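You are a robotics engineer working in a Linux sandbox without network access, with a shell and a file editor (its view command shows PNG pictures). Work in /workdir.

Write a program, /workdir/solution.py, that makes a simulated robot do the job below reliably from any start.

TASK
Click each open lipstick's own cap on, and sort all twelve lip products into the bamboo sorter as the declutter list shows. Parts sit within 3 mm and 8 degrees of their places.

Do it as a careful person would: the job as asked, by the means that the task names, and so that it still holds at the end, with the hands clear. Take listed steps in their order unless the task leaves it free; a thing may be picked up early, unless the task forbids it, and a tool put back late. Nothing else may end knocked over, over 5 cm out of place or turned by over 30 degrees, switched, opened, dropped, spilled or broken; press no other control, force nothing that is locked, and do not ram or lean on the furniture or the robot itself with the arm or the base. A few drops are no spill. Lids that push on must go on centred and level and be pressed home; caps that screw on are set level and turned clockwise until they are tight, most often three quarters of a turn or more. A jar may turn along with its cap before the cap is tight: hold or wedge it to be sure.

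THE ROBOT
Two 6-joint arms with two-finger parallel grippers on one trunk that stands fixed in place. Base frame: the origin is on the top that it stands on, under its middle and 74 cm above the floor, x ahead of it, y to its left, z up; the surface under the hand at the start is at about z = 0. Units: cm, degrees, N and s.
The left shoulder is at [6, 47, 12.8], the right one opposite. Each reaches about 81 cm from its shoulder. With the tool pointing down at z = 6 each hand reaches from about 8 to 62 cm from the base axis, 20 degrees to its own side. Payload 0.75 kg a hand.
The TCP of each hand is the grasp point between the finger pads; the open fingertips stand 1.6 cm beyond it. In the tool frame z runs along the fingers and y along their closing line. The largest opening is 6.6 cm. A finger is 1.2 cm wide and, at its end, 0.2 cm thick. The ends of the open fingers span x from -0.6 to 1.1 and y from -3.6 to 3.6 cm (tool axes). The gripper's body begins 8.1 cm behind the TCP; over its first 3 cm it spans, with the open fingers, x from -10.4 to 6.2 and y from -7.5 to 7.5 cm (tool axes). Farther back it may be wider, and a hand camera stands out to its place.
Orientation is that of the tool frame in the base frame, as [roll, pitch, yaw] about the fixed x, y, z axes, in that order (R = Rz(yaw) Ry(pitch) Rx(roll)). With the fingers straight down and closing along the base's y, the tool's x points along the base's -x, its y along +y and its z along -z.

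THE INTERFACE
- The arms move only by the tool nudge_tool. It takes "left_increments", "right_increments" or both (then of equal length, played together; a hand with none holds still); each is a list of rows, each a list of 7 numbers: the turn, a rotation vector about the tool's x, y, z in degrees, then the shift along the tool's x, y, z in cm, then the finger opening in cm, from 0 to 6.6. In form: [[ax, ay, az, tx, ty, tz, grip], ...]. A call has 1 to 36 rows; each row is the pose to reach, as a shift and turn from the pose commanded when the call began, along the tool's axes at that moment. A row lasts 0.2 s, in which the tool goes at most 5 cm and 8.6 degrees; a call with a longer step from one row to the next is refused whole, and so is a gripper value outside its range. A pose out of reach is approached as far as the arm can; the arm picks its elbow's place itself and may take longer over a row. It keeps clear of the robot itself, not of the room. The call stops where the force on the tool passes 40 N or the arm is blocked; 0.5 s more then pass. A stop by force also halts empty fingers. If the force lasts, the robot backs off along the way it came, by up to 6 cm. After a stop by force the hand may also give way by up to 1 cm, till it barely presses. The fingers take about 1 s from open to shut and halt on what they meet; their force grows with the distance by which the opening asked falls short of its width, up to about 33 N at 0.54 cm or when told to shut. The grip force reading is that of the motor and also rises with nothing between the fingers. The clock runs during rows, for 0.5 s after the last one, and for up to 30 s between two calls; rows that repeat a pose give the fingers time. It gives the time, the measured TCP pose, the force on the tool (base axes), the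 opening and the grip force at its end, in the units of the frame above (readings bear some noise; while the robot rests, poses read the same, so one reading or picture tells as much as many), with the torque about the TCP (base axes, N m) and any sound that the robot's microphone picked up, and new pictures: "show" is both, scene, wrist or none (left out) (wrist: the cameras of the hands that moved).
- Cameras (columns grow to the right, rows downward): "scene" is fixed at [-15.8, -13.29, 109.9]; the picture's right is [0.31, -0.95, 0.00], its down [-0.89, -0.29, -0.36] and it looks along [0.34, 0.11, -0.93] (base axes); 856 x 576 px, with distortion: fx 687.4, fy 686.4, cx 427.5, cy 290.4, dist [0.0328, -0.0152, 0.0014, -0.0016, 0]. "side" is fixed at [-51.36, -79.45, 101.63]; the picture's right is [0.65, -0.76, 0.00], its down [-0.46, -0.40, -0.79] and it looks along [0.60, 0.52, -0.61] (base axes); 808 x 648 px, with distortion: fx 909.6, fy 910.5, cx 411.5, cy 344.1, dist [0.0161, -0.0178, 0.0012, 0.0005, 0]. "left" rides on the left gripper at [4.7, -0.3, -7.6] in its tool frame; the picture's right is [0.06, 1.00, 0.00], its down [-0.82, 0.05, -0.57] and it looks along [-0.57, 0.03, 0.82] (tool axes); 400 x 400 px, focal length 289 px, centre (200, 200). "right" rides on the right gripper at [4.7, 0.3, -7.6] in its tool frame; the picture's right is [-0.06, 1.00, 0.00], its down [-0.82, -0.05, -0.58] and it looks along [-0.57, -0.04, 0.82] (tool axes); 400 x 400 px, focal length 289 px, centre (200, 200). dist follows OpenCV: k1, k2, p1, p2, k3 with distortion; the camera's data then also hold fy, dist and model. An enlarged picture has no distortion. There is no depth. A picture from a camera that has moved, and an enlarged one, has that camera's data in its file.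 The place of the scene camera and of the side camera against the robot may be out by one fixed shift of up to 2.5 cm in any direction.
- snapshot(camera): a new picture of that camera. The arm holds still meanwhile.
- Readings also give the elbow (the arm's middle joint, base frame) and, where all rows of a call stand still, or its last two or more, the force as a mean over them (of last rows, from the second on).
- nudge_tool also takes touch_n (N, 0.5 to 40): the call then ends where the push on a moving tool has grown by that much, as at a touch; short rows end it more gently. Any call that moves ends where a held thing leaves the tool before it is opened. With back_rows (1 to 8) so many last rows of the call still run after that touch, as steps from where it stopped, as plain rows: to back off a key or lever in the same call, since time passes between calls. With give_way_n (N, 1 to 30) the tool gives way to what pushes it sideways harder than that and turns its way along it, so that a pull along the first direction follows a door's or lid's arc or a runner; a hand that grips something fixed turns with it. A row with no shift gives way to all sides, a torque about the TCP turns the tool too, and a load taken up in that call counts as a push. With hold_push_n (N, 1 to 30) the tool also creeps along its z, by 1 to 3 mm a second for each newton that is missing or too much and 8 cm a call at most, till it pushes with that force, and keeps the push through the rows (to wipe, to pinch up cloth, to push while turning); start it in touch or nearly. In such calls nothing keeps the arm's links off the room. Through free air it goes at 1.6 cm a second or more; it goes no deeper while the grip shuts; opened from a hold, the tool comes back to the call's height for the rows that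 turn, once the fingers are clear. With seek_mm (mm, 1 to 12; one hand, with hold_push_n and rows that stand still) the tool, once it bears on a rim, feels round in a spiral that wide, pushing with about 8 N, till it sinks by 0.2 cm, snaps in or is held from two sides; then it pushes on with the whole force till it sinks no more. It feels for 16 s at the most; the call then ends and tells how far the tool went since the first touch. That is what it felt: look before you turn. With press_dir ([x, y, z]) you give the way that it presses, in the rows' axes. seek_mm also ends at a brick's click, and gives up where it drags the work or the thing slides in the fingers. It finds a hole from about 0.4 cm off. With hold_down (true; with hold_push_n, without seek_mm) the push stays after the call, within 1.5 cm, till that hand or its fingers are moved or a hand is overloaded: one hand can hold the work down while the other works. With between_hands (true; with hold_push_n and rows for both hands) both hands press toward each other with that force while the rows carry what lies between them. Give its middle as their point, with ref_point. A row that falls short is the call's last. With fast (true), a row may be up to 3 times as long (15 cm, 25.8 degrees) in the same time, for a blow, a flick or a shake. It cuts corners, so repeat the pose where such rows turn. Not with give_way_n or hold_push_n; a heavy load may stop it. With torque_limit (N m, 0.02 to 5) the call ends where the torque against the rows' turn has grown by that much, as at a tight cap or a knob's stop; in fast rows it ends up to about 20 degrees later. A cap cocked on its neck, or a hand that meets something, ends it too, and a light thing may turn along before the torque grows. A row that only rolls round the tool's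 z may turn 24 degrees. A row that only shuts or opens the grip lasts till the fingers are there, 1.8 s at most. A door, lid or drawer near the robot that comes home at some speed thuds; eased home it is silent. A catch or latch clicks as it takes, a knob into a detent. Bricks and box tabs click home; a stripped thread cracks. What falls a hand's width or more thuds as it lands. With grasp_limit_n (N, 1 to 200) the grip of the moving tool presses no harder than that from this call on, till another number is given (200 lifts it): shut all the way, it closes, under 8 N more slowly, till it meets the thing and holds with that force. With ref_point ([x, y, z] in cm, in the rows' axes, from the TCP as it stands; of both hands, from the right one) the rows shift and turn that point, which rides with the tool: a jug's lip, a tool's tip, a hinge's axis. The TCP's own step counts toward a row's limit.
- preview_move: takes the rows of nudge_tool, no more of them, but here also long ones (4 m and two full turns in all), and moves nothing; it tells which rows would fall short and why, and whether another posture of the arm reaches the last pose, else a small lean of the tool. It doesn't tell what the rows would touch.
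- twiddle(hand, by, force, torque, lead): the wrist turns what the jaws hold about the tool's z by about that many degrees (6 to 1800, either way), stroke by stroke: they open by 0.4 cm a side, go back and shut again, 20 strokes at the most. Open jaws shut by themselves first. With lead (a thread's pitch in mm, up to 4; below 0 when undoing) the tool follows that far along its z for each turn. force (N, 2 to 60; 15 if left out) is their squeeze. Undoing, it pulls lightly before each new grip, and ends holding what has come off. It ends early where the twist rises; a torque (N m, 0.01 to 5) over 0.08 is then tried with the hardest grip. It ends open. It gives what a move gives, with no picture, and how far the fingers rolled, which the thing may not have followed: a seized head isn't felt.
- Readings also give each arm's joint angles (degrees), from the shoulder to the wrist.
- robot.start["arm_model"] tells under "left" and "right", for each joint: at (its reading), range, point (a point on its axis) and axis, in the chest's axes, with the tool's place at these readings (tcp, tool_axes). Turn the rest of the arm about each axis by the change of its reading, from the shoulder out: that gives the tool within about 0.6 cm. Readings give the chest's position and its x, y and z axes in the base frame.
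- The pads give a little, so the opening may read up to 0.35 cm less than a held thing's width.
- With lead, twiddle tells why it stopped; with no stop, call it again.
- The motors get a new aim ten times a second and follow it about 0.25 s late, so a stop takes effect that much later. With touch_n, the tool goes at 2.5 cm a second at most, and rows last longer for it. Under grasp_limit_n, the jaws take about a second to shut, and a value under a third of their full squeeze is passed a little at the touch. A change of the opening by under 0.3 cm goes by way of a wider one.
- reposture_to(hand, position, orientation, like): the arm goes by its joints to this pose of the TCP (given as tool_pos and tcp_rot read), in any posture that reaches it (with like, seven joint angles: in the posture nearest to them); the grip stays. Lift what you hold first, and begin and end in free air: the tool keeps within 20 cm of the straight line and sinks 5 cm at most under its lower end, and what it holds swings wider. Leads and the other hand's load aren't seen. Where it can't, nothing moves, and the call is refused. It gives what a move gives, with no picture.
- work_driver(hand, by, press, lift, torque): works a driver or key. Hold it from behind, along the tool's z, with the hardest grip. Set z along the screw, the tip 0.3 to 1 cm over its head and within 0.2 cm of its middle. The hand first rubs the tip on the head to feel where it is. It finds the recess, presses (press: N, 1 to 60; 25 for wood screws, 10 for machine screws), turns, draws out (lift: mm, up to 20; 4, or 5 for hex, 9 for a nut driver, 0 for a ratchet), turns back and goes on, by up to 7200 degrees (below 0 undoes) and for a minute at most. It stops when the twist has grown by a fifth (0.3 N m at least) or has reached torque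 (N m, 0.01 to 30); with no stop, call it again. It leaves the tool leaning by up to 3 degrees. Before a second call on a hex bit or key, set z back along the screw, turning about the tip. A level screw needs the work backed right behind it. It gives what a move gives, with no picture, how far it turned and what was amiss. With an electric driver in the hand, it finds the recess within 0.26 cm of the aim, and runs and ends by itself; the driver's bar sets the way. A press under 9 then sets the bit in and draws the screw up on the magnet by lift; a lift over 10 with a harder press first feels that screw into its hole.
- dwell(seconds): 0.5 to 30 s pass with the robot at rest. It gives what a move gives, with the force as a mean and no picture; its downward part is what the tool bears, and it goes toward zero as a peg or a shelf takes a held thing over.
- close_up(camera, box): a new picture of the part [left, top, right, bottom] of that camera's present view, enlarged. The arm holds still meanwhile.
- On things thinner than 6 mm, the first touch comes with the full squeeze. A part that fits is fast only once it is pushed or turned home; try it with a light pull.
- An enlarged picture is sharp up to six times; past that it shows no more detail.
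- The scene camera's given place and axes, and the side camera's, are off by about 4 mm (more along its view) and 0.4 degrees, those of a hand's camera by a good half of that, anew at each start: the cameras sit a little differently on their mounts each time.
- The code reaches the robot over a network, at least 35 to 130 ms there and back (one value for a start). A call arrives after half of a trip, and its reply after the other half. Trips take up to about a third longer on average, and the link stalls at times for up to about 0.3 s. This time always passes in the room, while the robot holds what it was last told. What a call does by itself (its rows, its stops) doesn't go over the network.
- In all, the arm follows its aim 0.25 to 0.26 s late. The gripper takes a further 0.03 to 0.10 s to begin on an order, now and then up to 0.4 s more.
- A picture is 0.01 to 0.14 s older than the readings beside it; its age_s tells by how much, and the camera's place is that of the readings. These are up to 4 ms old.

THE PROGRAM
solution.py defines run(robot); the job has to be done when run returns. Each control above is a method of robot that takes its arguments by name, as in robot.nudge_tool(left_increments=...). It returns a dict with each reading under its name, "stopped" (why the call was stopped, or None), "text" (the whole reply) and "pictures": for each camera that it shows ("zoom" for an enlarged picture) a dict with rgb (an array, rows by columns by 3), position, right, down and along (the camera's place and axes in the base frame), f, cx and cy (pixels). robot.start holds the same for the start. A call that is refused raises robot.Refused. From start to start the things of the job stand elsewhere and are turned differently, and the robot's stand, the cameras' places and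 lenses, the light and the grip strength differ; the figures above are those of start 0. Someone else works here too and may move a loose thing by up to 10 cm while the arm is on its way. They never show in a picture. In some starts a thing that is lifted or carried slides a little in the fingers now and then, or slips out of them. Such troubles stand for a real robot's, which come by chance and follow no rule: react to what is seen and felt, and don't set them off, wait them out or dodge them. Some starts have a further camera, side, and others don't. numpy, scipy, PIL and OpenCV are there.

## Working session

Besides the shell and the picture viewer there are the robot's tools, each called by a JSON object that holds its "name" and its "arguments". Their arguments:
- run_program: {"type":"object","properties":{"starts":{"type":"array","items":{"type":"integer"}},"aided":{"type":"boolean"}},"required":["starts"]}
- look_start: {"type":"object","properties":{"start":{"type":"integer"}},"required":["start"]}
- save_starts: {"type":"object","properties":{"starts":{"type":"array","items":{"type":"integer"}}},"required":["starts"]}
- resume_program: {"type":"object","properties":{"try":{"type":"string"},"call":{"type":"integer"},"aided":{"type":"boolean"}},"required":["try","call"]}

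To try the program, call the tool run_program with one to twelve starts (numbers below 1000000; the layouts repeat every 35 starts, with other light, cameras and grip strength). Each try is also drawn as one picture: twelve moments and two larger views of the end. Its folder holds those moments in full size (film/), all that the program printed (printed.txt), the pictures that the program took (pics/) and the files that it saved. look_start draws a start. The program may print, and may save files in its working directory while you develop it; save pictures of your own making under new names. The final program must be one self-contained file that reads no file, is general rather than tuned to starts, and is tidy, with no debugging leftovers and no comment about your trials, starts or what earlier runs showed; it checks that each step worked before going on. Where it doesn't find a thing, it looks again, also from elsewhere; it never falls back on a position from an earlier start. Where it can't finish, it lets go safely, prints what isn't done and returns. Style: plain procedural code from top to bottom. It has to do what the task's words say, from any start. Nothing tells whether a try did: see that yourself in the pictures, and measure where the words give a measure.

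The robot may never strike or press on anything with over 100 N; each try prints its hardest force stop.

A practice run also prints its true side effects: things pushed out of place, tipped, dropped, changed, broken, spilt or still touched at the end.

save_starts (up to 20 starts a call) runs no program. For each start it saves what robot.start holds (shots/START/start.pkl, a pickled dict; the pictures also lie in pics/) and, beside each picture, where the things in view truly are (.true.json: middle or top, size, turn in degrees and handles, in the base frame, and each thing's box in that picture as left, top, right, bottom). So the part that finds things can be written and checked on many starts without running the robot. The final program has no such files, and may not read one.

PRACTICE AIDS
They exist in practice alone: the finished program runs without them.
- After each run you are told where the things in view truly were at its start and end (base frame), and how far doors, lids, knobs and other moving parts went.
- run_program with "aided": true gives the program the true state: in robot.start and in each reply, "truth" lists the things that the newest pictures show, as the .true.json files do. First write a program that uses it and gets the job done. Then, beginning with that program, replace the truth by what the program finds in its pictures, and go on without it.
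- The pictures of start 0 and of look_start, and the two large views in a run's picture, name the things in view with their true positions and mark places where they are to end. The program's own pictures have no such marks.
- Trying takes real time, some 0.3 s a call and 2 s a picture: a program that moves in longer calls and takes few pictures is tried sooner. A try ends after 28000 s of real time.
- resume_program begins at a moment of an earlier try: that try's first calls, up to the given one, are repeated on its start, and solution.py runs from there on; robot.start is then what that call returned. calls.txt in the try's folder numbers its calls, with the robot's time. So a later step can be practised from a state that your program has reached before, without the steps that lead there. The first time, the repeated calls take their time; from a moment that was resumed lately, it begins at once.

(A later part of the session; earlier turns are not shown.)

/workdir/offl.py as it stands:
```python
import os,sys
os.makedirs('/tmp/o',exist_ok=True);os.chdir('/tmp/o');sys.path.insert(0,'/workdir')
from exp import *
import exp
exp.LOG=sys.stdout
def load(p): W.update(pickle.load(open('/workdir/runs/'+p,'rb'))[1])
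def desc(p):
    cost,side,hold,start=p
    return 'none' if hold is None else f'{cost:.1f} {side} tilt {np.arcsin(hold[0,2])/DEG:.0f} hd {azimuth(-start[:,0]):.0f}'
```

{"name": "run_program", "arguments": {"starts": [105,106,107,108,109,110,111,112,113,114,117,118]}}

```text
start 105: the program ran to its end; ended at 186 s after 63 calls; force stops 0; side effects: none; picture: runs/039_start105/film.png
truly, at the start (base frame, cm): slim wine lipstick middle [35.6, 28.4, 4.8], turned -90.0 degrees; slim sand lipstick middle [35.6, 37.6, 4.8], turned -90.0 degrees; slim tangerine lipstick middle [30.4, 33.0, 4.8], turned -90.0 degrees; toffee lipstick middle [17.7, 10.8, 3.4], turned 48.0 degrees; magenta lipstick middle [13.7, 2.3, 3.4], turned -98.0 degrees; grape lipstick middle [52.8, 23.8, 3.4], turned -66.0 degrees; lemon balm pot middle [47.5, -47.5, 1.2], turned -102.0 degrees; blueberry balm pot middle [36.7, -41.9, 1.6], turned -96.0 degrees; lime balm pot middle [18.4, -27.7, 1.2], turned 84.0 degrees; square aqua gloss middle [32.2, -28.2, 1.3], turned 148.0 degrees; square ruby gloss middle [43.3, -34.8, 0.9], turned -92.0 degrees; square amber gloss middle [16.5, -18.1, 0.9], turned -110.0 degrees; slim wine lipstick cap middle [31.2, 41.8, 2.1], turned -115.0 degrees; slim sand lipstick cap middle [20.9, 25.2, 2.1], turned -24.0 degrees; slim tangerine lipstick cap middle [41.6, 9.5, 2.1], turned -146.0 degrees; toffee lipstick cap middle [14.8, 19.7, 1.9], turned -140.0 degrees
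truly, at the end (base frame, cm): slim wine lipstick middle [35.6, 28.4, 4.8], turned -90.0 degrees; slim sand lipstick middle [35.6, 37.6, 4.8], turned -90.0 degrees; slim tangerine lipstick middle [30.4, 33.0, 4.8], turned -90.0 degrees; toffee lipstick middle [17.7, 10.8, 3.4], turned 48.0 degrees; magenta lipstick middle [13.7, 2.3, 3.4], turned -98.0 degrees; grape lipstick middle [52.8, 23.8, 3.4], turned -66.0 degrees; lemon balm pot middle [47.5, -47.5, 1.2], turned -102.0 degrees; blueberry balm pot middle [36.7, -41.9, 1.6], turned -96.0 degrees; lime balm pot middle [18.4, -27.7, 1.2], turned 84.0 degrees; square aqua gloss middle [32.2, -28.2, 1.3], turned 148.0 degrees; square ruby gloss middle [43.3, -34.8, 0.9], turned -92.0 degrees; square amber gloss middle [16.5, -18.1, 0.9], turned -110.0 degrees; slim wine lipstick cap middle [31.2, 41.8, 2.1], turned -115.0 degrees; slim sand lipstick cap middle [20.9, 25.2, 2.1], turned -24.0 degrees; slim tangerine lipstick cap middle [41.6, 9.5, 2.1], turned -146.0 degrees; toffee lipstick cap middle [14.8, 19.7, 1.9], turned -140.0 degrees

start 106: the simulator could not run this start; take another

start 107: the program ran to its end; ended at 166 s after 69 calls; force stops 0; side effects: none; picture: runs/039_start107/film.png
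truly, at the start (base frame, cm): slim wine lipstick middle [40.6, 33.4, 4.8], turned -90.0 degrees; slim sand lipstick middle [40.6, 42.6, 4.8], turned -90.0 degrees; slim tangerine lipstick middle [35.4, 38.0, 4.8], turned -90.0 degrees; toffee lipstick middle [48.5, 41.7, 3.4], turned -170.0 degrees; magenta lipstick middle [23.7, 48.8, 3.4], turned 30.0 degrees; grape lipstick middle [53.2, 26.6, 3.4], turned -18.0 degrees; lemon balm pot middle [21.0, -30.8, 1.2], turned -162.0 degrees; blueberry balm pot middle [21.7, -39.4, 1.2], turned -177.0 degrees; lime balm pot middle [26.9, -46.5, 1.2], turned -170.0 degrees; square aqua gloss middle [52.9, -45.9, 0.9], turned 167.0 degrees; square ruby gloss middle [22.9, -18.3, 0.9], turned 81.0 degrees; square amber gloss middle [51.7, -32.2, 0.9], turned -89.0 degrees; slim wine lipstick cap middle [26.0, 37.8, 2.1], turned 129.0 degrees; slim sand lipstick cap middle [25.3, 26.3, 2.1], turned -170.0 degrees; slim tangerine lipstick cap middle [30.7, 47.7, 2.1], turned 43.0 degrees; toffee lipstick cap middle [20.1, 4.6, 1.9], turned -29.0 degrees
truly, at the end (base frame, cm): slim wine lipstick middle [40.6, 33.4, 4.8], turned -90.0 degrees; slim sand lipstick middle [40.6, 42.6, 4.8], turned -90.0 degrees; slim tangerine lipstick middle [35.4, 38.0, 4.8], turned -90.0 degrees; toffee lipstick middle [48.5, 41.7, 3.4], turned -170.0 degrees; magenta lipstick middle [23.7, 48.8, 3.4], turned 30.0 degrees; grape lipstick middle [53.2, 26.6, 3.4], turned -18.0 degrees; lemon balm pot middle [21.0, -30.8, 1.2], turned -162.0 degrees; blueberry balm pot middle [21.7, -39.4, 1.2], turned -177.0 degrees; lime balm pot middle [26.9, -46.5, 1.2], turned -170.0 degrees; square aqua gloss middle [52.9, -45.9, 0.9], turned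 167.0 degrees; square ruby gloss middle [22.9, -18.3, 0.9], turned 81.0 degrees; square amber gloss middle [51.7, -32.2, 0.9], turned -89.0 degrees; slim wine lipstick cap middle [26.0, 37.8, 2.1], turned 129.0 degrees; slim sand lipstick cap middle [25.3, 26.3, 2.1], turned -170.0 degrees; slim tangerine lipstick cap middle [30.7, 47.7, 2.1], turned 43.0 degrees; toffee lipstick cap middle [20.1, 4.6, 1.9], turned -29.0 degrees

start 108: the program did not end by itself; ended at 174 s after 69 calls; force stops 0; side effects: none; picture: runs/039_start108/film.png
truly, at the start (base frame, cm): slim wine lipstick middle [40.6, 33.4, 4.8], turned -90.0 degrees; slim sand lipstick middle [40.6, 42.6, 4.8], turned -90.0 degrees; slim tangerine lipstick middle [35.4, 38.0, 4.8], turned -90.0 degrees; toffee lipstick middle [38.6, 52.2, 3.4], turned -125.0 degrees; magenta lipstick middle [24.4, 36.6, 3.4], turned -71.0 degrees; grape lipstick middle [20.3, 19.2, 3.4], turned -99.0 degrees; lemon balm pot middle [40.1, -23.8, 1.6], turned -106.0 degrees; blueberry balm pot middle [33.4, -36.4, 1.6], turned -26.0 degrees; lime balm pot middle [48.4, -39.0, 1.2], turned -106.0 degrees; square aqua gloss middle [22.7, -33.0, 0.9], turned -92.0 degrees; square ruby gloss middle [18.9, -3.2, 0.9], turned -61.0 degrees; square amber gloss middle [50.8, -24.2, 0.9], turned -43.0 degrees; slim wine lipstick cap middle [47.0, 32.9, 2.1], turned 145.0 degrees; slim sand lipstick cap middle [44.0, 29.5, 2.1], turned -162.0 degrees; slim tangerine lipstick cap middle [33.6, 52.3, 2.1], turned 132.0 degrees; toffee lipstick cap middle [45.1, 45.0, 1.9], turned 24.0 degrees
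truly, at the end (base frame, cm): slim wine lipstick middle [40.6, 33.4, 4.8], turned -90.0 degrees; slim sand lipstick middle [40.6, 42.6, 4.8], turned -90.0 degrees; slim tangerine lipstick middle [35.4, 38.0, 4.8], turned -90.0 degrees; toffee lipstick middle [38.6, 52.2, 3.4], turned -125.0 degrees; magenta lipstick middle [24.4, 36.6, 3.4], turned -71.0 degrees; grape lipstick middle [20.3, 19.2, 3.4], turned -99.0 degrees; lemon balm pot middle [40.1, -23.8, 1.6], turned -106.0 degrees; blueberry balm pot middle [33.4, -36.4, 1.6], turned -26.0 degrees; lime balm pot middle [48.4, -39.0, 1.2], turned -106.0 degrees; square aqua gloss middle [22.7, -33.0, 0.9], turned -92.0 degrees; square ruby gloss middle [18.9, -3.2, 0.9], turned -61.0 degrees; square amber gloss middle [50.8, -24.2, 0.9], turned -43.0 degrees; slim wine lipstick cap middle [47.0, 32.9, 2.1], turned 145.0 degrees; slim sand lipstick cap middle [44.0, 29.5, 2.1], turned -162.0 degrees; slim tangerine lipstick cap middle [33.6, 52.3, 2.1], turned 132.0 degrees; toffee lipstick cap middle [45.1, 45.0, 1.9], turned 24.0 degrees

start 109: the simulator could not run this start; take another

start 110: the program did not end by itself; ended at 142 s after 68 calls; force stops 0; side effects: none; picture: runs/039_start110/film.png
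truly, at the start (base frame, cm): slim wine lipstick middle [40.6, 33.4, 4.8], turned -90.0 degrees; slim sand lipstick middle [40.6, 42.6, 4.8], turned -90.0 degrees; slim tangerine lipstick middle [35.4, 38.0, 4.8], turned -90.0 degrees; toffee lipstick middle [10.1, 5.6, 3.4], turned -102.0 degrees; magenta lipstick middle [45.0, 26.8, 3.4], turned 173.0 degrees; grape lipstick middle [19.6, 42.5, 3.4], turned 153.0 degrees; lemon balm pot middle [21.8, -22.0, 1.2], turned -143.0 degrees; blueberry balm pot middle [60.9, -39.5, 1.2], turned -57.0 degrees; lime balm pot middle [21.7, -14.2, 1.2], turned 52.0 degrees; square aqua gloss middle [47.5, -25.8, 0.9], turned 84.0 degrees; square ruby gloss middle [34.8, -28.1, 1.3], turned -92.0 degrees; square amber gloss middle [29.8, -27.8, 1.3], turned -88.0 degrees; slim wine lipstick cap middle [25.6, 37.3, 2.1], turned 67.0 degrees; slim sand lipstick cap middle [45.4, 13.6, 2.1], turned 46.0 degrees; slim tangerine lipstick cap middle [46.2, 45.3, 2.1], turned 55.0 degrees; toffee lipstick cap middle [21.8, 34.0, 1.9], turned -117.0 degrees
truly, at the end (base frame, cm): slim wine lipstick middle [40.6, 33.4, 4.8], turned -90.0 degrees; slim sand lipstick middle [40.6, 42.6, 4.8], turned -90.0 degrees; slim tangerine lipstick middle [35.4, 38.0, 4.8], turned -90.0 degrees; toffee lipstick middle [10.1, 5.6, 3.4], turned -102.0 degrees; magenta lipstick middle [45.0, 26.8, 3.4], turned 173.0 degrees; grape lipstick middle [19.6, 42.5, 3.4], turned 153.0 degrees; lemon balm pot middle [21.8, -22.0, 1.2], turned -143.0 degrees; blueberry balm pot middle [60.9, -39.5, 1.2], turned -57.0 degrees; lime balm pot middle [21.7, -14.2, 1.2], turned 52.0 degrees; square aqua gloss middle [47.5, -25.8, 0.9], turned 84.0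 degrees; square ruby gloss middle [34.8, -28.1, 1.3], turned -92.0 degrees; square amber gloss middle [29.8, -27.8, 1.3], turned -88.0 degrees; slim wine lipstick cap middle [25.6, 37.3, 2.1], turned 67.0 degrees; slim sand lipstick cap middle [45.4, 13.6, 2.1], turned 46.0 degrees; slim tangerine lipstick cap middle [46.2, 45.3, 2.1], turned 55.0 degrees; toffee lipstick cap middle [21.8, 34.0, 1.9], turned -117.0 degrees

start 111: the program did not end by itself; ended at 143 s after 62 calls; force stops 0; side effects: none; picture: runs/039_start111/film.png
truly, at the start (base frame, cm): slim wine lipstick middle [41.3, 27.1, 4.8], turned -95.0 degrees; slim sand lipstick middle [42.1, 36.2, 4.8], turned -95.0 degrees; slim tangerine lipstick middle [36.5, 32.1, 4.8], turned -95.0 degrees; toffee lipstick middle [23.6, 26.6, 3.4], turned -27.0 degrees; magenta lipstick middle [46.9, 6.2, 3.4], turned -11.0 degrees; grape lipstick middle [37.8, 45.5, 3.4], turned -159.0 degrees; lemon balm pot middle [40.9, -41.7, 1.6], turned -157.0 degrees; blueberry balm pot middle [22.2, -39.9, 1.2], turned -83.0 degrees; lime balm pot middle [55.4, -35.1, 1.2], turned 109.0 degrees; square aqua gloss middle [34.1, -33.7, 1.3], turned -44.0 degrees; square ruby gloss middle [16.7, -1.4, 0.9], turned 19.0 degrees; square amber gloss middle [15.5, -25.6, 0.9], turned -1.0 degrees; slim wine lipstick cap middle [48.3, 21.6, 2.1], turned -30.0 degrees; slim sand lipstick cap middle [48.8, 40.3, 2.1], turned -17.0 degrees; slim tangerine lipstick cap middle [26.5, 31.2, 2.1], turned -6.0 degrees; toffee lipstick cap middle [45.5, 43.8, 1.9], turned 65.0 degrees
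truly, at the end (base frame, cm): slim wine lipstick middle [41.3, 27.1, 4.8], turned -95.0 degrees; slim sand lipstick middle [42.1, 36.2, 4.8], turned -95.0 degrees; slim tangerine lipstick middle [36.5, 32.1, 4.8], turned -95.0 degrees; toffee lipstick middle [23.6, 26.6, 3.4], turned -27.0 degrees; magenta lipstick middle [46.9, 6.2, 3.4], turned -11.0 degrees; grape lipstick middle [37.8, 45.5, 3.4], turned -159.0 degrees; lemon balm pot middle [40.9, -41.7, 1.6], turned -157.0 degrees; blueberry balm pot middle [22.2, -39.9, 1.2], turned -83.0 degrees; lime balm pot middle [55.4, -35.1, 1.2], turned 109.0 degrees; square aqua gloss middle [34.1, -33.7, 1.3], turned -44.0 degrees; square ruby gloss middle [16.7, -1.4, 0.9], turned 19.0 degrees; square amber gloss middle [15.5, -25.6, 0.9], turned -1.0 degrees; slim wine lipstick cap middle [48.3, 21.6, 2.1], turned -30.0 degrees; slim sand lipstick cap middle [48.8, 40.3, 2.1], turned -17.0 degrees; slim tangerine lipstick cap middle [26.5, 31.2, 2.1], turned -6.0 degrees; toffee lipstick cap middle [45.5, 43.8, 1.9], turned 65.0 degrees

start 112: the program did not end by itself; ended at 155 s after 69 calls; force stops 0; side effects: none; picture: runs/039_start112/film.png
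truly, at the start (base frame, cm): slim wine lipstick middle [40.6, 28.4, 4.8], turned -90.0 degrees; slim sand lipstick middle [40.6, 37.6, 4.8], turned -90.0 degrees; slim tangerine lipstick middle [35.4, 33.0, 4.8], turned -90.0 degrees; toffee lipstick middle [24.1, 21.8, 3.4], turned 88.0 degrees; magenta lipstick middle [59.7, 27.3, 3.4], turned 144.0 degrees; grape lipstick middle [23.0, 3.1, 3.4], turned 1.0 degrees; lemon balm pot middle [28.6, -42.1, 1.6], turned -169.0 degrees; blueberry balm pot middle [20.7, -49.2, 1.2], turned 104.0 degrees; lime balm pot middle [28.5, -36.8, 1.6], turned 2.0 degrees; square aqua gloss middle [33.1, -29.4, 1.3], turned 42.0 degrees; square ruby gloss middle [49.9, -28.3, 0.9], turned 32.0 degrees; square amber gloss middle [8.1, -15.8, 0.9], turned 124.0 degrees; slim wine lipstick cap middle [22.2, 33.2, 2.1], turned 160.0 degrees; slim sand lipstick cap middle [21.9, 16.6, 2.1], turned -51.0 degrees; slim tangerine lipstick cap middle [19.3, -8.1, 2.1], turned 89.0 degrees; toffee lipstick cap middle [44.9, 36.0, 1.9], turned -13.0 degrees
truly, at the end (base frame, cm): slim wine lipstick middle [40.6, 28.4, 4.8], turned -90.0 degrees; slim sand lipstick middle [40.6, 37.6, 4.8], turned -90.0 degrees; slim tangerine lipstick middle [35.4, 33.0, 4.8], turned -90.0 degrees; toffee lipstick middle [24.1, 21.8, 3.4], turned 88.0 degrees; magenta lipstick middle [59.7, 27.3, 3.4], turned 144.0 degrees; grape lipstick middle [23.0, 3.1, 3.4], turned 1.0 degrees; lemon balm pot middle [28.6, -42.1, 1.6], turned -169.0 degrees; blueberry balm pot middle [20.7, -49.2, 1.2], turned 104.0 degrees; lime balm pot middle [28.5, -36.8, 1.6], turned 2.0 degrees; square aqua gloss middle [33.1, -29.4, 1.3], turned 42.0 degrees; square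 ruby gloss middle [49.9, -28.3, 0.9], turned 32.0 degrees; square amber gloss middle [8.1, -15.8, 0.9], turned 124.0 degrees; slim wine lipstick cap middle [22.2, 33.2, 2.1], turned 160.0 degrees; slim sand lipstick cap middle [21.9, 16.6, 2.1], turned -51.0 degrees; slim tangerine lipstick cap middle [19.3, -8.1, 2.1], turned 89.0 degrees; toffee lipstick cap middle [44.9, 36.0, 1.9], turned -13.0 degrees

start 113: the program ran to its end; ended at 158 s after 69 calls; force stops 0; side effects: none; picture: runs/039_start113/film.png
truly, at the start (base frame, cm): slim wine lipstick middle [40.6, 33.4, 4.8], turned -90.0 degrees; slim sand lipstick middle [40.6, 42.6, 4.8], turned -90.0 degrees; slim tangerine lipstick middle [35.4, 38.0, 4.8], turned -90.0 degrees; toffee lipstick middle [47.9, 53.5, 3.4], turned 60.0 degrees; magenta lipstick middle [14.0, 19.0, 3.4], turned 18.0 degrees; grape lipstick middle [12.3, 34.9, 3.4], turned -14.0 degrees; lemon balm pot middle [48.6, -45.2, 1.2], turned 167.0 degrees; blueberry balm pot middle [13.6, -17.0, 1.2], turned -31.0 degrees; lime balm pot middle [41.8, -22.6, 1.6], turned -157.0 degrees; square aqua gloss middle [23.5, -46.1, 0.9], turned -27.0 degrees; square ruby gloss middle [51.1, -24.7, 0.9], turned 32.0 degrees; square amber gloss middle [14.2, -35.0, 0.9], turned -166.0 degrees; slim wine lipstick cap middle [25.8, 41.2, 2.1], turned -155.0 degrees; slim sand lipstick cap middle [23.2, 25.5, 2.1], turned -117.0 degrees; slim tangerine lipstick cap middle [20.1, 13.1, 2.1], turned -108.0 degrees; toffee lipstick cap middle [19.8, 19.0, 1.9], turned 6.0 degrees
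truly, at the end (base frame, cm): slim wine lipstick middle [40.6, 33.4, 4.8], turned -90.0 degrees; slim sand lipstick middle [40.6, 42.6, 4.8], turned -90.0 degrees; slim tangerine lipstick middle [35.4, 38.0, 4.8], turned -90.0 degrees; toffee lipstick middle [47.9, 53.5, 3.4], turned 60.0 degrees; magenta lipstick middle [14.0, 19.0, 3.4], turned 18.0 degrees; grape lipstick middle [12.3, 34.9, 3.4], turned -14.0 degrees; lemon balm pot middle [48.6, -45.2, 1.2], turned 167.0 degrees; blueberry balm pot middle [13.6, -17.0, 1.2], turned -31.0 degrees; lime balm pot middle [41.8, -22.6, 1.6], turned -157.0 degrees; square aqua gloss middle [23.5, -46.1, 0.9], turned -27.0 degrees; square ruby gloss middle [51.1, -24.7, 0.9], turned 32.0 degrees; square amber gloss middle [14.2, -35.0, 0.9], turned -166.0 degrees; slim wine lipstick cap middle [25.8, 41.2, 2.1], turned -155.0 degrees; slim sand lipstick cap middle [23.2, 25.5, 2.1], turned -117.0 degrees; slim tangerine lipstick cap middle [20.1, 13.1, 2.1], turned -108.0 degrees; toffee lipstick cap middle [19.8, 19.0, 1.9], turned 6.0 degrees

start 114: the program ran to its end; ended at 268 s after 70 calls; force stops 0; side effects: none; picture: runs/039_start114/film.png
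truly, at the start (base frame, cm): slim wine lipstick middle [40.6, 33.4, 4.8], turned -90.0 degrees; slim sand lipstick middle [40.6, 42.6, 4.8], turned -90.0 degrees; slim tangerine lipstick middle [35.4, 38.0, 4.8], turned -90.0 degrees; toffee lipstick middle [55.6, 39.8, 3.4], turned -179.0 degrees; magenta lipstick middle [19.6, 27.6, 3.4], turned -28.0 degrees; grape lipstick middle [22.3, 7.9, 3.4], turned 90.0 degrees; lemon balm pot middle [18.3, -41.3, 1.2], turned -164.0 degrees; blueberry balm pot middle [36.5, -48.7, 1.2], turned 177.0 degrees; lime balm pot middle [48.2, -32.4, 1.2], turned -17.0 degrees; square aqua gloss middle [16.3, -28.3, 0.9], turned -128.0 degrees; square ruby gloss middle [38.1, -32.1, 1.3], turned -168.0 degrees; square amber gloss middle [21.8, -9.2, 0.9], turned -89.0 degrees; slim wine lipstick cap middle [34.1, 52.4, 2.1], turned 54.0 degrees; slim sand lipstick cap middle [23.2, 40.6, 2.1], turned -71.0 degrees; slim tangerine lipstick cap middle [49.4, 31.2, 2.1], turned 105.0 degrees; toffee lipstick cap middle [46.2, 27.7, 1.9], turned -156.0 degrees
truly, at the end (base frame, cm): slim wine lipstick middle [40.6, 33.4, 4.8], turned -90.0 degrees; slim sand lipstick middle [40.6, 42.6, 4.8], turned -90.0 degrees; slim tangerine lipstick middle [35.4, 38.0, 4.8], turned -90.0 degrees; toffee lipstick middle [55.6, 39.8, 3.4], turned -179.0 degrees; magenta lipstick middle [19.6, 27.6, 3.4], turned -28.0 degrees; grape lipstick middle [22.3, 7.9, 3.4], turned 90.0 degrees; lemon balm pot middle [18.3, -41.3, 1.2], turned -164.0 degrees; blueberry balm pot middle [36.5, -48.7, 1.2], turned 177.0 degrees; lime balm pot middle [48.2, -32.4, 1.2], turned -17.0 degrees; square aqua gloss middle [16.3, -28.3, 0.9], turned -128.0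 degrees; square ruby gloss middle [38.1, -32.1, 1.3], turned -168.0 degrees; square amber gloss middle [21.8, -9.2, 0.9], turned -89.0 degrees; slim wine lipstick cap middle [34.1, 52.4, 2.1], turned 54.0 degrees; slim sand lipstick cap middle [23.2, 40.6, 2.1], turned -71.0 degrees; slim tangerine lipstick cap middle [49.4, 31.2, 2.1], turned 105.0 degrees; toffee lipstick cap middle [46.2, 27.7, 1.9], turned -156.0 degrees

start 117: the simulator could not run this start; take another

start 118: the simulator could not run this start; take another
```

```bash
cd /workdir; free -m; ls runs | tail -20; for s in 105 108 110 111 112; do echo == $s; tail -5 runs/039_start$s/printed.txt; tail -3 runs/039_start$s/calls.txt; done; dmesg 2>/dev/null | tail -5
```

```text
               total        used        free      shared  buff/cache   available
Mem:            3984         346        3324          13         540        3638
Swap:              0           0           0
035_start45
036_start46
036_start59
036_start69
036_start80
038_start1010
038_start1019
038_start46
039_start105
039_start106
039_start107
039_start108
039_start109
039_start110
039_start111
039_start112
039_start113
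039_start114
039_start117
039_start118
== 105
61 154.0 s close_up
62 184.1 s close_up
63 186.1 s close_up
== 108
67 160.4 s close_up
68 163.9 s close_up
69 174.5 s close_up
== 110
66 140.4 s close_up
67 141.2 s close_up
68 141.9 s close_up
== 111
60 142.3 s close_up
61 142.7 s close_up
62 143.3 s close_up
== 112
67 153.3 s close_up
68 154.0 s close_up
69 154.7 s close_up
```

```bash
cd /workdir; wc -l src/*.py; cat exp.py; cat stub_look.py; cat stub_full.py; cat build.sh; cat chk.py
```

```text
   142 src/10_geometry.py
   149 src/20_motion.py
   152 src/30_vision.py
   117 src/40_fixtures.py
   124 src/45_shapes.py
   144 src/50_calibration.py
   328 src/55_finding.py
   422 src/60_planning.py
   364 src/70_handling.py
   213 src/80_job.py
  2155 total
from lib import *
import lib, pickle, time, os
np.set_printoptions(linewidth=220,suppress=True,precision=2)
os.makedirs('d',exist_ok=True);LOG=open('log.txt','w');T0=time.time();N=[0,0];LAST={}
NAMES={('slim',0):'wine',('slim',1):'sand',('slim',2):'tangerine',('wide',0):'toffee',('wide',1):'magenta',('wide',2):'grape',('pot',0):'lemon',('pot',1):'blueberry',('pot',2):'lime',('gloss',0):'aqua',('gloss',1):'ruby',('gloss',2):'amber'}
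def short(t): return NAMES[t['kind'],t['section']]+'C'*('cap' in t['shape'])
def by(n): return next(t for t in W['things'] if short(t)==n)
def log(*a): print(f'[{N[1]}|{time.time()-T0:.0f}]',*[f'{x:.2f}' if isinstance(x,(float,np.floating)) else x for x in a],file=LOG,flush=True)
def keep(v,name): pickle.dump({k:x for k,x in v.items() if k not in('log','gradients','tones','field','busy','spots')},open(name+'.pkl','wb'))
def picture(name,view,pts):
    im=view['rgb'].copy();im[view['hidden']]=im[view['hidden']]//2+[60,0,60]
    for u in project(view,pts):
        if np.abs(u).max()<9000: cv2.circle(im,(int((u[0]+.5)*16),int((u[1]+.5)*16)),11,(0,255,255),-1,cv2.LINE_AA,4)
    cv2.putText(im,f'{N[1]} {name}',(3,14),0,.5,(255,255,0));cv2.imwrite(f'd/{N[1]:04d}.jpg',im[:,:,::-1]);keep(view,f'd/{N[1]:04d}')
def trace(what,*a):
    if what in('locate','held','borne'):
        t,view,T,score,share=a;view['T']=T;view['thing']={k:x for k,x in t.items() if k!='cap'};picture(f'{what} {short(t)} {score:.2f} {share:.2f}',view,outline_of(t['shape'],T,view['pose'][:3,3],.15)[:,:3])
        log(what,short(t),score,share,*((T[:3,3],'' if upright(T) else 'lying') if what=='borne' else (T[:3,3],'moved',T[:3,3]-t['pose'][:3,3]) if what=='locate' else ('change',untwist(pose(np.eye(3),-GRIP)@inv(view['tool'])@T@inv(t['in_hand'])@pose(np.eye(3),GRIP)))))
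    elif what=='hollow': picture('hollow',a[0],a[1][:,:3]);log(what,*a[2:])
    elif what=='plan':
        t,cost,side,hold,start,place=a;log('== plan',short(t),cost,side,*(() if hold is None else ('tilt',np.arctan2(hold[0,2],-hold[2,2])/DEG,'heading',azimuth(-start[:,0]),start[:3,3])),'->',place[:3,3])
    elif what in('found','checked'):
        if what=='checked': cv2.imwrite(f'd/survey{N[1]:04d}.jpg',a[0]['rgb'][:,:,::-1]);keep(a[0],f'd/survey{N[1]:04d}');a=()
        log(what,*a,*[f"{short(t)}:{t.get('score',0)*100:.0f}"+('held' if holder(t) else 'NONE' if t['pose'] is None else '' if upright(t['pose']) else 'L') for t in W['things'] if t.get('score',0)<.6 or t['pose'] is None or not upright(t['pose'])])
    elif what=='rather':
        if a[1]>.45: log(what,*a)
    elif what=='step': save(f's{N[1]}')
    else: log(what,*a)
lib.trace=trace
_call=lib.call
def call(name,**k):
    N[1]+=1;r=_call(name,**k);LAST.clear();LAST.update(r)
    if r.get('stopped') or r.get('heard'): log('!!',name,r.get('stopped'),r.get('heard'))
    return r
lib.call=call
def save(name='W'): pickle.dump((N[1],{k:v for k,v in W.items() if k!='robot'}),open(name+'.pkl','wb'))
def resume(robot,path):
    N[1],w=pickle.load(open('/workdir/runs/'+path,'rb'));W.update(w);W['robot']=robot;remember(robot.start)
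    for s in SIDES: W['calibration'][s]=np.r_[W['calibration'][s],0,0][:23]
    W.setdefault('scene_pose',W.get('room_pose',{}).get('scene'));W.setdefault('table',W['sorter']);W.setdefault('clicks',0);W.setdefault('permitted',{})
    for t in W['things']:
        for k,v in dict(tried=[],setbacks=0,fumbles=0,cleared=False,misses=0,last_place=None).items(): t.setdefault(k,v)
def setup(robot):
    begin(robot);v=find_fixtures();read_list(v);find_things(v,W['things'])
    log(*[f"{short(t)}:{t.get('score',0):.2f}" for t in W['things']])
    for s in SIDES: calibrate_arm(s)
    save()
JL=open('joints.txt','w');_play=lib.play
def play(side,aims,**k):
    try: return _play(side,aims,**k)
    finally: print(N[1],side,sys._getframe(1).f_code.co_name,LAST.get('time_s'),*np.round(np.r_[inverse(side,W['aim'][side])/DEG,joints(side)/DEG,LAST.get(side+'_contact_force',[0,0,0]),W['width'][side]],2),file=JL,flush=True)
import sys
lib.play=play
class Enough(Exception): pass
def limit(seconds=1e9,setbacks=99):
    old=lib.trace;n=[0]
    def t(what,*a):
        old(what,*a);n[0]+=what=='setback'
        if what=='step' and (time.time()-T0>seconds or n[0]>=setbacks): raise Enough
    lib.trace=t
import sys; sys.path.insert(0,'/workdir')
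from exp import *
def run(robot):
    limit(0)
    try: lib.run(robot)
    except Enough: pass
import sys; sys.path.insert(0,'/workdir')
from exp import *
def run(robot):
    limit(4000,9)
    try: lib.run(robot)
    except Enough: print('enough')
#!/bin/bash
cd /workdir; cat src/[0-9]*.py > lib.py
from offl import *
import glob,re
L={**pickle.load(open('/workdir/lay0.pkl','rb')),**pickle.load(open('/workdir/lay1.pkl','rb'))}
for r in sys.argv[1:]:
  for run in sorted(glob.glob(f'/workdir/runs/{int(r):03d}_start*')):
    s=int(run.split('start')[1]);fs=sorted(glob.glob(run+'/s*.pkl'),key=lambda f:int(re.findall(r's(\d+)\.pkl',f)[0]))
    if not fs: print(s,'NO STEP');continue
    n,w=pickle.load(open(fs[0],'rb'));ref={short(t):t for t in L[s%35]['things']};out=[];errs=[]
    for t in w['things']:
        o=ref[short(t)]
        if t['pose'] is None: out.append(short(t)+' MISSING');continue
        if o['pose'] is None: out.append(f"{short(t)} noref {t['pose'][:3,3]}");continue
        e=norm(middle(t['shape'],t['pose'])-middle(t['shape'],o['pose']));errs.append(e)
        if e>.8: out.append(f"{short(t)} OFF {t['pose'][:3,3]} ref {o['pose'][:3,3]}")
        elif t['score']<.45: out.append(f"{short(t)}:{t['score']:.2f}")
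    log_=open(run+'/log.txt').read()
    print(s,s%35,'calls',n,'cal',re.findall(r'calibration \w+ (\d+)',log_),'fix',min(re.findall(r'fixture \w+ ([\d.]+)',log_)),'hand views',len(re.findall('found (left|right)',log_)),f'med {np.median(errs):.2f}',*out)
```

```bash
cd /workdir; for s in 105 108 110 111 112 106; do echo == $s; ls runs/039_start$s; cat runs/039_start$s/printed.txt | tail; cat runs/039_start$s/log.txt | tail -8; done; cat /sys/fs/cgroup/memory.events 2>/dev/null; cat /sys/fs/cgroup/memory.peak 2>/dev/null; cat /sys/fs/cgroup/memory.max; df -h /workdir /tmp
```

```text
== 105
calls.txt
d
film
film.png
joints.txt
log.txt
pics
printed.txt
s63.pkl
solution.py
[58|838] borne tangerineC 0.91 0.90 [41.61  9.5  -0.  ] 
[59|846] borne grapeC 0.86 0.91 [17.18 27.38  0.  ] 
[60|854] borne toffeeC 0.85 0.84 [14.78 19.69  0.  ] 
[61|908] borne wineC 0.87 0.81 [31.19 41.79 -0.  ] 
[62|952] borne sandC 0.57 0.87 [20.87 25.18  0.  ] 
[62|953] rather the MAYBE slim lipstick's cap 0.48
[63|958] borne sand 0.59 0.69 [35.68 37.68  0.7 ] 
[63|958] found scene sand:41 sandC:58
== 108
calls.txt
d
film
film.png
joints.txt
log.txt
pics
printed.txt
solution.py
[17|123] fixture list 0.66 [45.58  3.61]
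[35|198] calibration left 9 [-1.5   0.38 -0.09  4.39 -0.69 -4.78  0.   -0.46  0.08 -0.22 -0.18 -0.   -0.03  0.06 -0.05  0.16  0.04  0.47 -0.16 -0.22 -0.01  0.05  0.08]
[50|293] calibration right 7 [ 0.71  0.66 -0.26 -2.63  0.37  0.95 -0.   -0.48  0.05 -0.35  0.14  0.    0.11 -0.17  0.01 -0.02  0.03 -0.7   0.05 -0.01 -0.   -0.21 -0.2 ]
[69|726] fixture sorter 0.96 [34.41  3.23]
[69|726] fixture rack 0.85 [35.39 35.78]
[69|726] fixture tray 0.78 [ 35.64 -30.45]
[69|728] fixture list 0.65 [45.58  3.62]
[69|766] checked wine:0NONE wineC:0NONE toffee:0NONE toffeeC:0NONE lemon:0NONE aqua:0NONE sand:0NONE sandC:0NONE magenta:0NONE magentaC:0NONE blueberry:0NONE ruby:0NONE tangerine:0NONE tangerineC:0NONE grape:0NONE grapeC:0NONE lime:0NONE amber:0NONE
== 110
calls.txt
d
film
film.png
joints.txt
log.txt
pics
printed.txt
solution.py
[17|104] fixture list 0.74 [50.71  2.07]
[35|217] calibration left 9 [-0.17  1.39 -0.26  0.24 -0.28  0.34 -0.   -0.5   0.08 -0.06 -0.13 -0.   -0.02  0.19  0.01 -0.07  0.31  0.04 -0.02 -0.06 -0.01 -0.5  -0.61]
[50|285] calibration right 7 [ 0.69  1.01 -0.3  -2.3  -0.72  2.62  0.   -0.43 -0.06 -0.34  0.28  0.   -0.07  0.02 -0.07 -0.19  0.06 -0.48 -0.27 -0.07 -0.01 -0.1  -0.6 ]
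[68|353] fixture sorter 0.91 [34.37  3.16]
[68|353] fixture rack 0.74 [35.35 35.74]
[68|353] fixture tray 0.54 [ 36.03 -30.47]
[68|354] fixture list 0.73 [50.71  2.08]
[68|379] checked wine:0NONE wineC:0NONE toffee:0NONE toffeeC:0NONE lemon:0NONE aqua:0NONE sand:0NONE sandC:0NONE magenta:0NONE magentaC:0NONE blueberry:0NONE ruby:0NONE tangerine:0NONE tangerineC:0NONE grape:0NONE grapeC:0NONE lime:0NONE amber:0NONE
== 111
calls.txt
d
film
film.png
joints.txt
log.txt
pics
printed.txt
solution.py
[14|102] fixture list 0.68 [52.05 -3.85]
[32|211] calibration left 9 [-0.2   0.79 -0.29  0.99  2.    3.19 -0.   -0.34  0.16 -0.15  0.01  0.    0.02  0.23  0.1  -0.05 -0.05  0.39  0.55 -0.03 -0.01 -0.34 -0.23]
[47|283] calibration right 7 [-1.1   0.96 -0.43  3.69  1.    0.7   0.   -0.33  0.02 -0.13  0.19 -0.    0.07 -0.14 -0.1   0.18  0.05 -0.47  0.25 -0.35 -0.    0.52 -0.38]
[62|334] fixture sorter 0.90 [34.36 -1.78]
[62|334] fixture rack 0.75 [36.26 29.9 ]
[62|334] fixture tray 0.61 [ 36.63 -34.84]
[62|335] fixture list 0.67 [52.05 -3.85]
[62|357] checked wine:0NONE wineC:0NONE toffee:0NONE toffeeC:0NONE lemon:0NONE aqua:0NONE sand:0NONE sandC:0NONE magenta:0NONE magentaC:0NONE blueberry:0NONE ruby:0NONE tangerine:0NONE tangerineC:0NONE grape:0NONE grapeC:0NONE lime:0NONE amber:0NONE
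== 112
calls.txt
d
film
film.png
joints.txt
log.txt
pics
printed.txt
solution.py
[17|131] fixture list 0.68 [45.99 -1.09]
[35|221] calibration left 9 [ 1.03  0.6   0.06 -3.42 -0.12 -0.89 -0.   -0.22  0.16 -0.06  0.1  -0.    0.16  0.56  0.2   0.06  0.09  0.45  0.1   0.21 -0.01 -0.5  -0.49]
[50|304] calibration right 7 [-0.15  0.26 -0.1   1.54 -0.39 -1.22 -0.   -0.27  0.05  0.13 -0.02  0.   -0.08 -0.05  0.08 -0.01  0.09 -0.01 -0.13 -0.28 -0.01  0.38 -0.08]
[69|498] fixture sorter 0.93 [34.36 -1.81]
[69|498] fixture rack 0.81 [35.35 30.75]
[69|498] fixture tray 0.57 [ 35.94 -35.46]
[69|499] fixture list 0.67 [45.99 -1.08]
[69|726] checked wine:0NONE wineC:0NONE toffee:0NONE toffeeC:0NONE lemon:0NONE aqua:0NONE sand:0NONE sandC:0NONE magenta:0NONE magentaC:0NONE blueberry:0NONE ruby:0NONE tangerine:0NONE tangerineC:0NONE grape:0NONE grapeC:0NONE lime:0NONE amber:0NONE
== 106
d
joints.txt
log.txt
pics
printed.txt
solution.py
[14|131] fixture list 0.70 [51.11  3.38]
[32|217] calibration left 9 [-0.05  0.52 -0.19 -0.68 -0.54  2.55 -0.   -0.27  0.07 -0.11 -0.26 -0.    0.04  0.03 -0.08  0.   -0.02  0.13 -0.16  0.06 -0.02 -0.53 -0.03]
[47|298] calibration right 7 [-1.25  0.82 -0.07  3.69 -0.12 -3.91  0.   -0.24 -0.   -0.27 -0.01 -0.   -0.19 -0.06  0.03 -0.02  0.28 -0.02 -0.11 -0.32 -0.01  0.33 -0.6 ]
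[62|344] fixture sorter 0.97 [34.34  3.18]
[62|344] fixture rack 0.81 [35.44 35.73]
[62|344] fixture tray 0.66 [ 35.5  -30.34]
[62|344] fixture list 0.70 [51.11  3.38]
[62|469] checked wine:0NONE wineC:0NONE toffee:0NONE toffeeC:0NONE lemon:0NONE aqua:0NONE sand:0NONE sandC:0NONE magenta:0NONE magentaC:0NONE blueberry:0NONE ruby:0NONE tangerine:0NONE tangerineC:0NONE grape:0NONE grapeC:0NONE lime:0NONE amber:0NONE
Filesystem      Size  Used Avail Use% Mounted on
/dev/vda        252G  5.9G   76G   8% /
/dev/vda        252G  5.9G   76G   8% /cat: /sys/fs/cgroup/memory.max: No such file or directory
```

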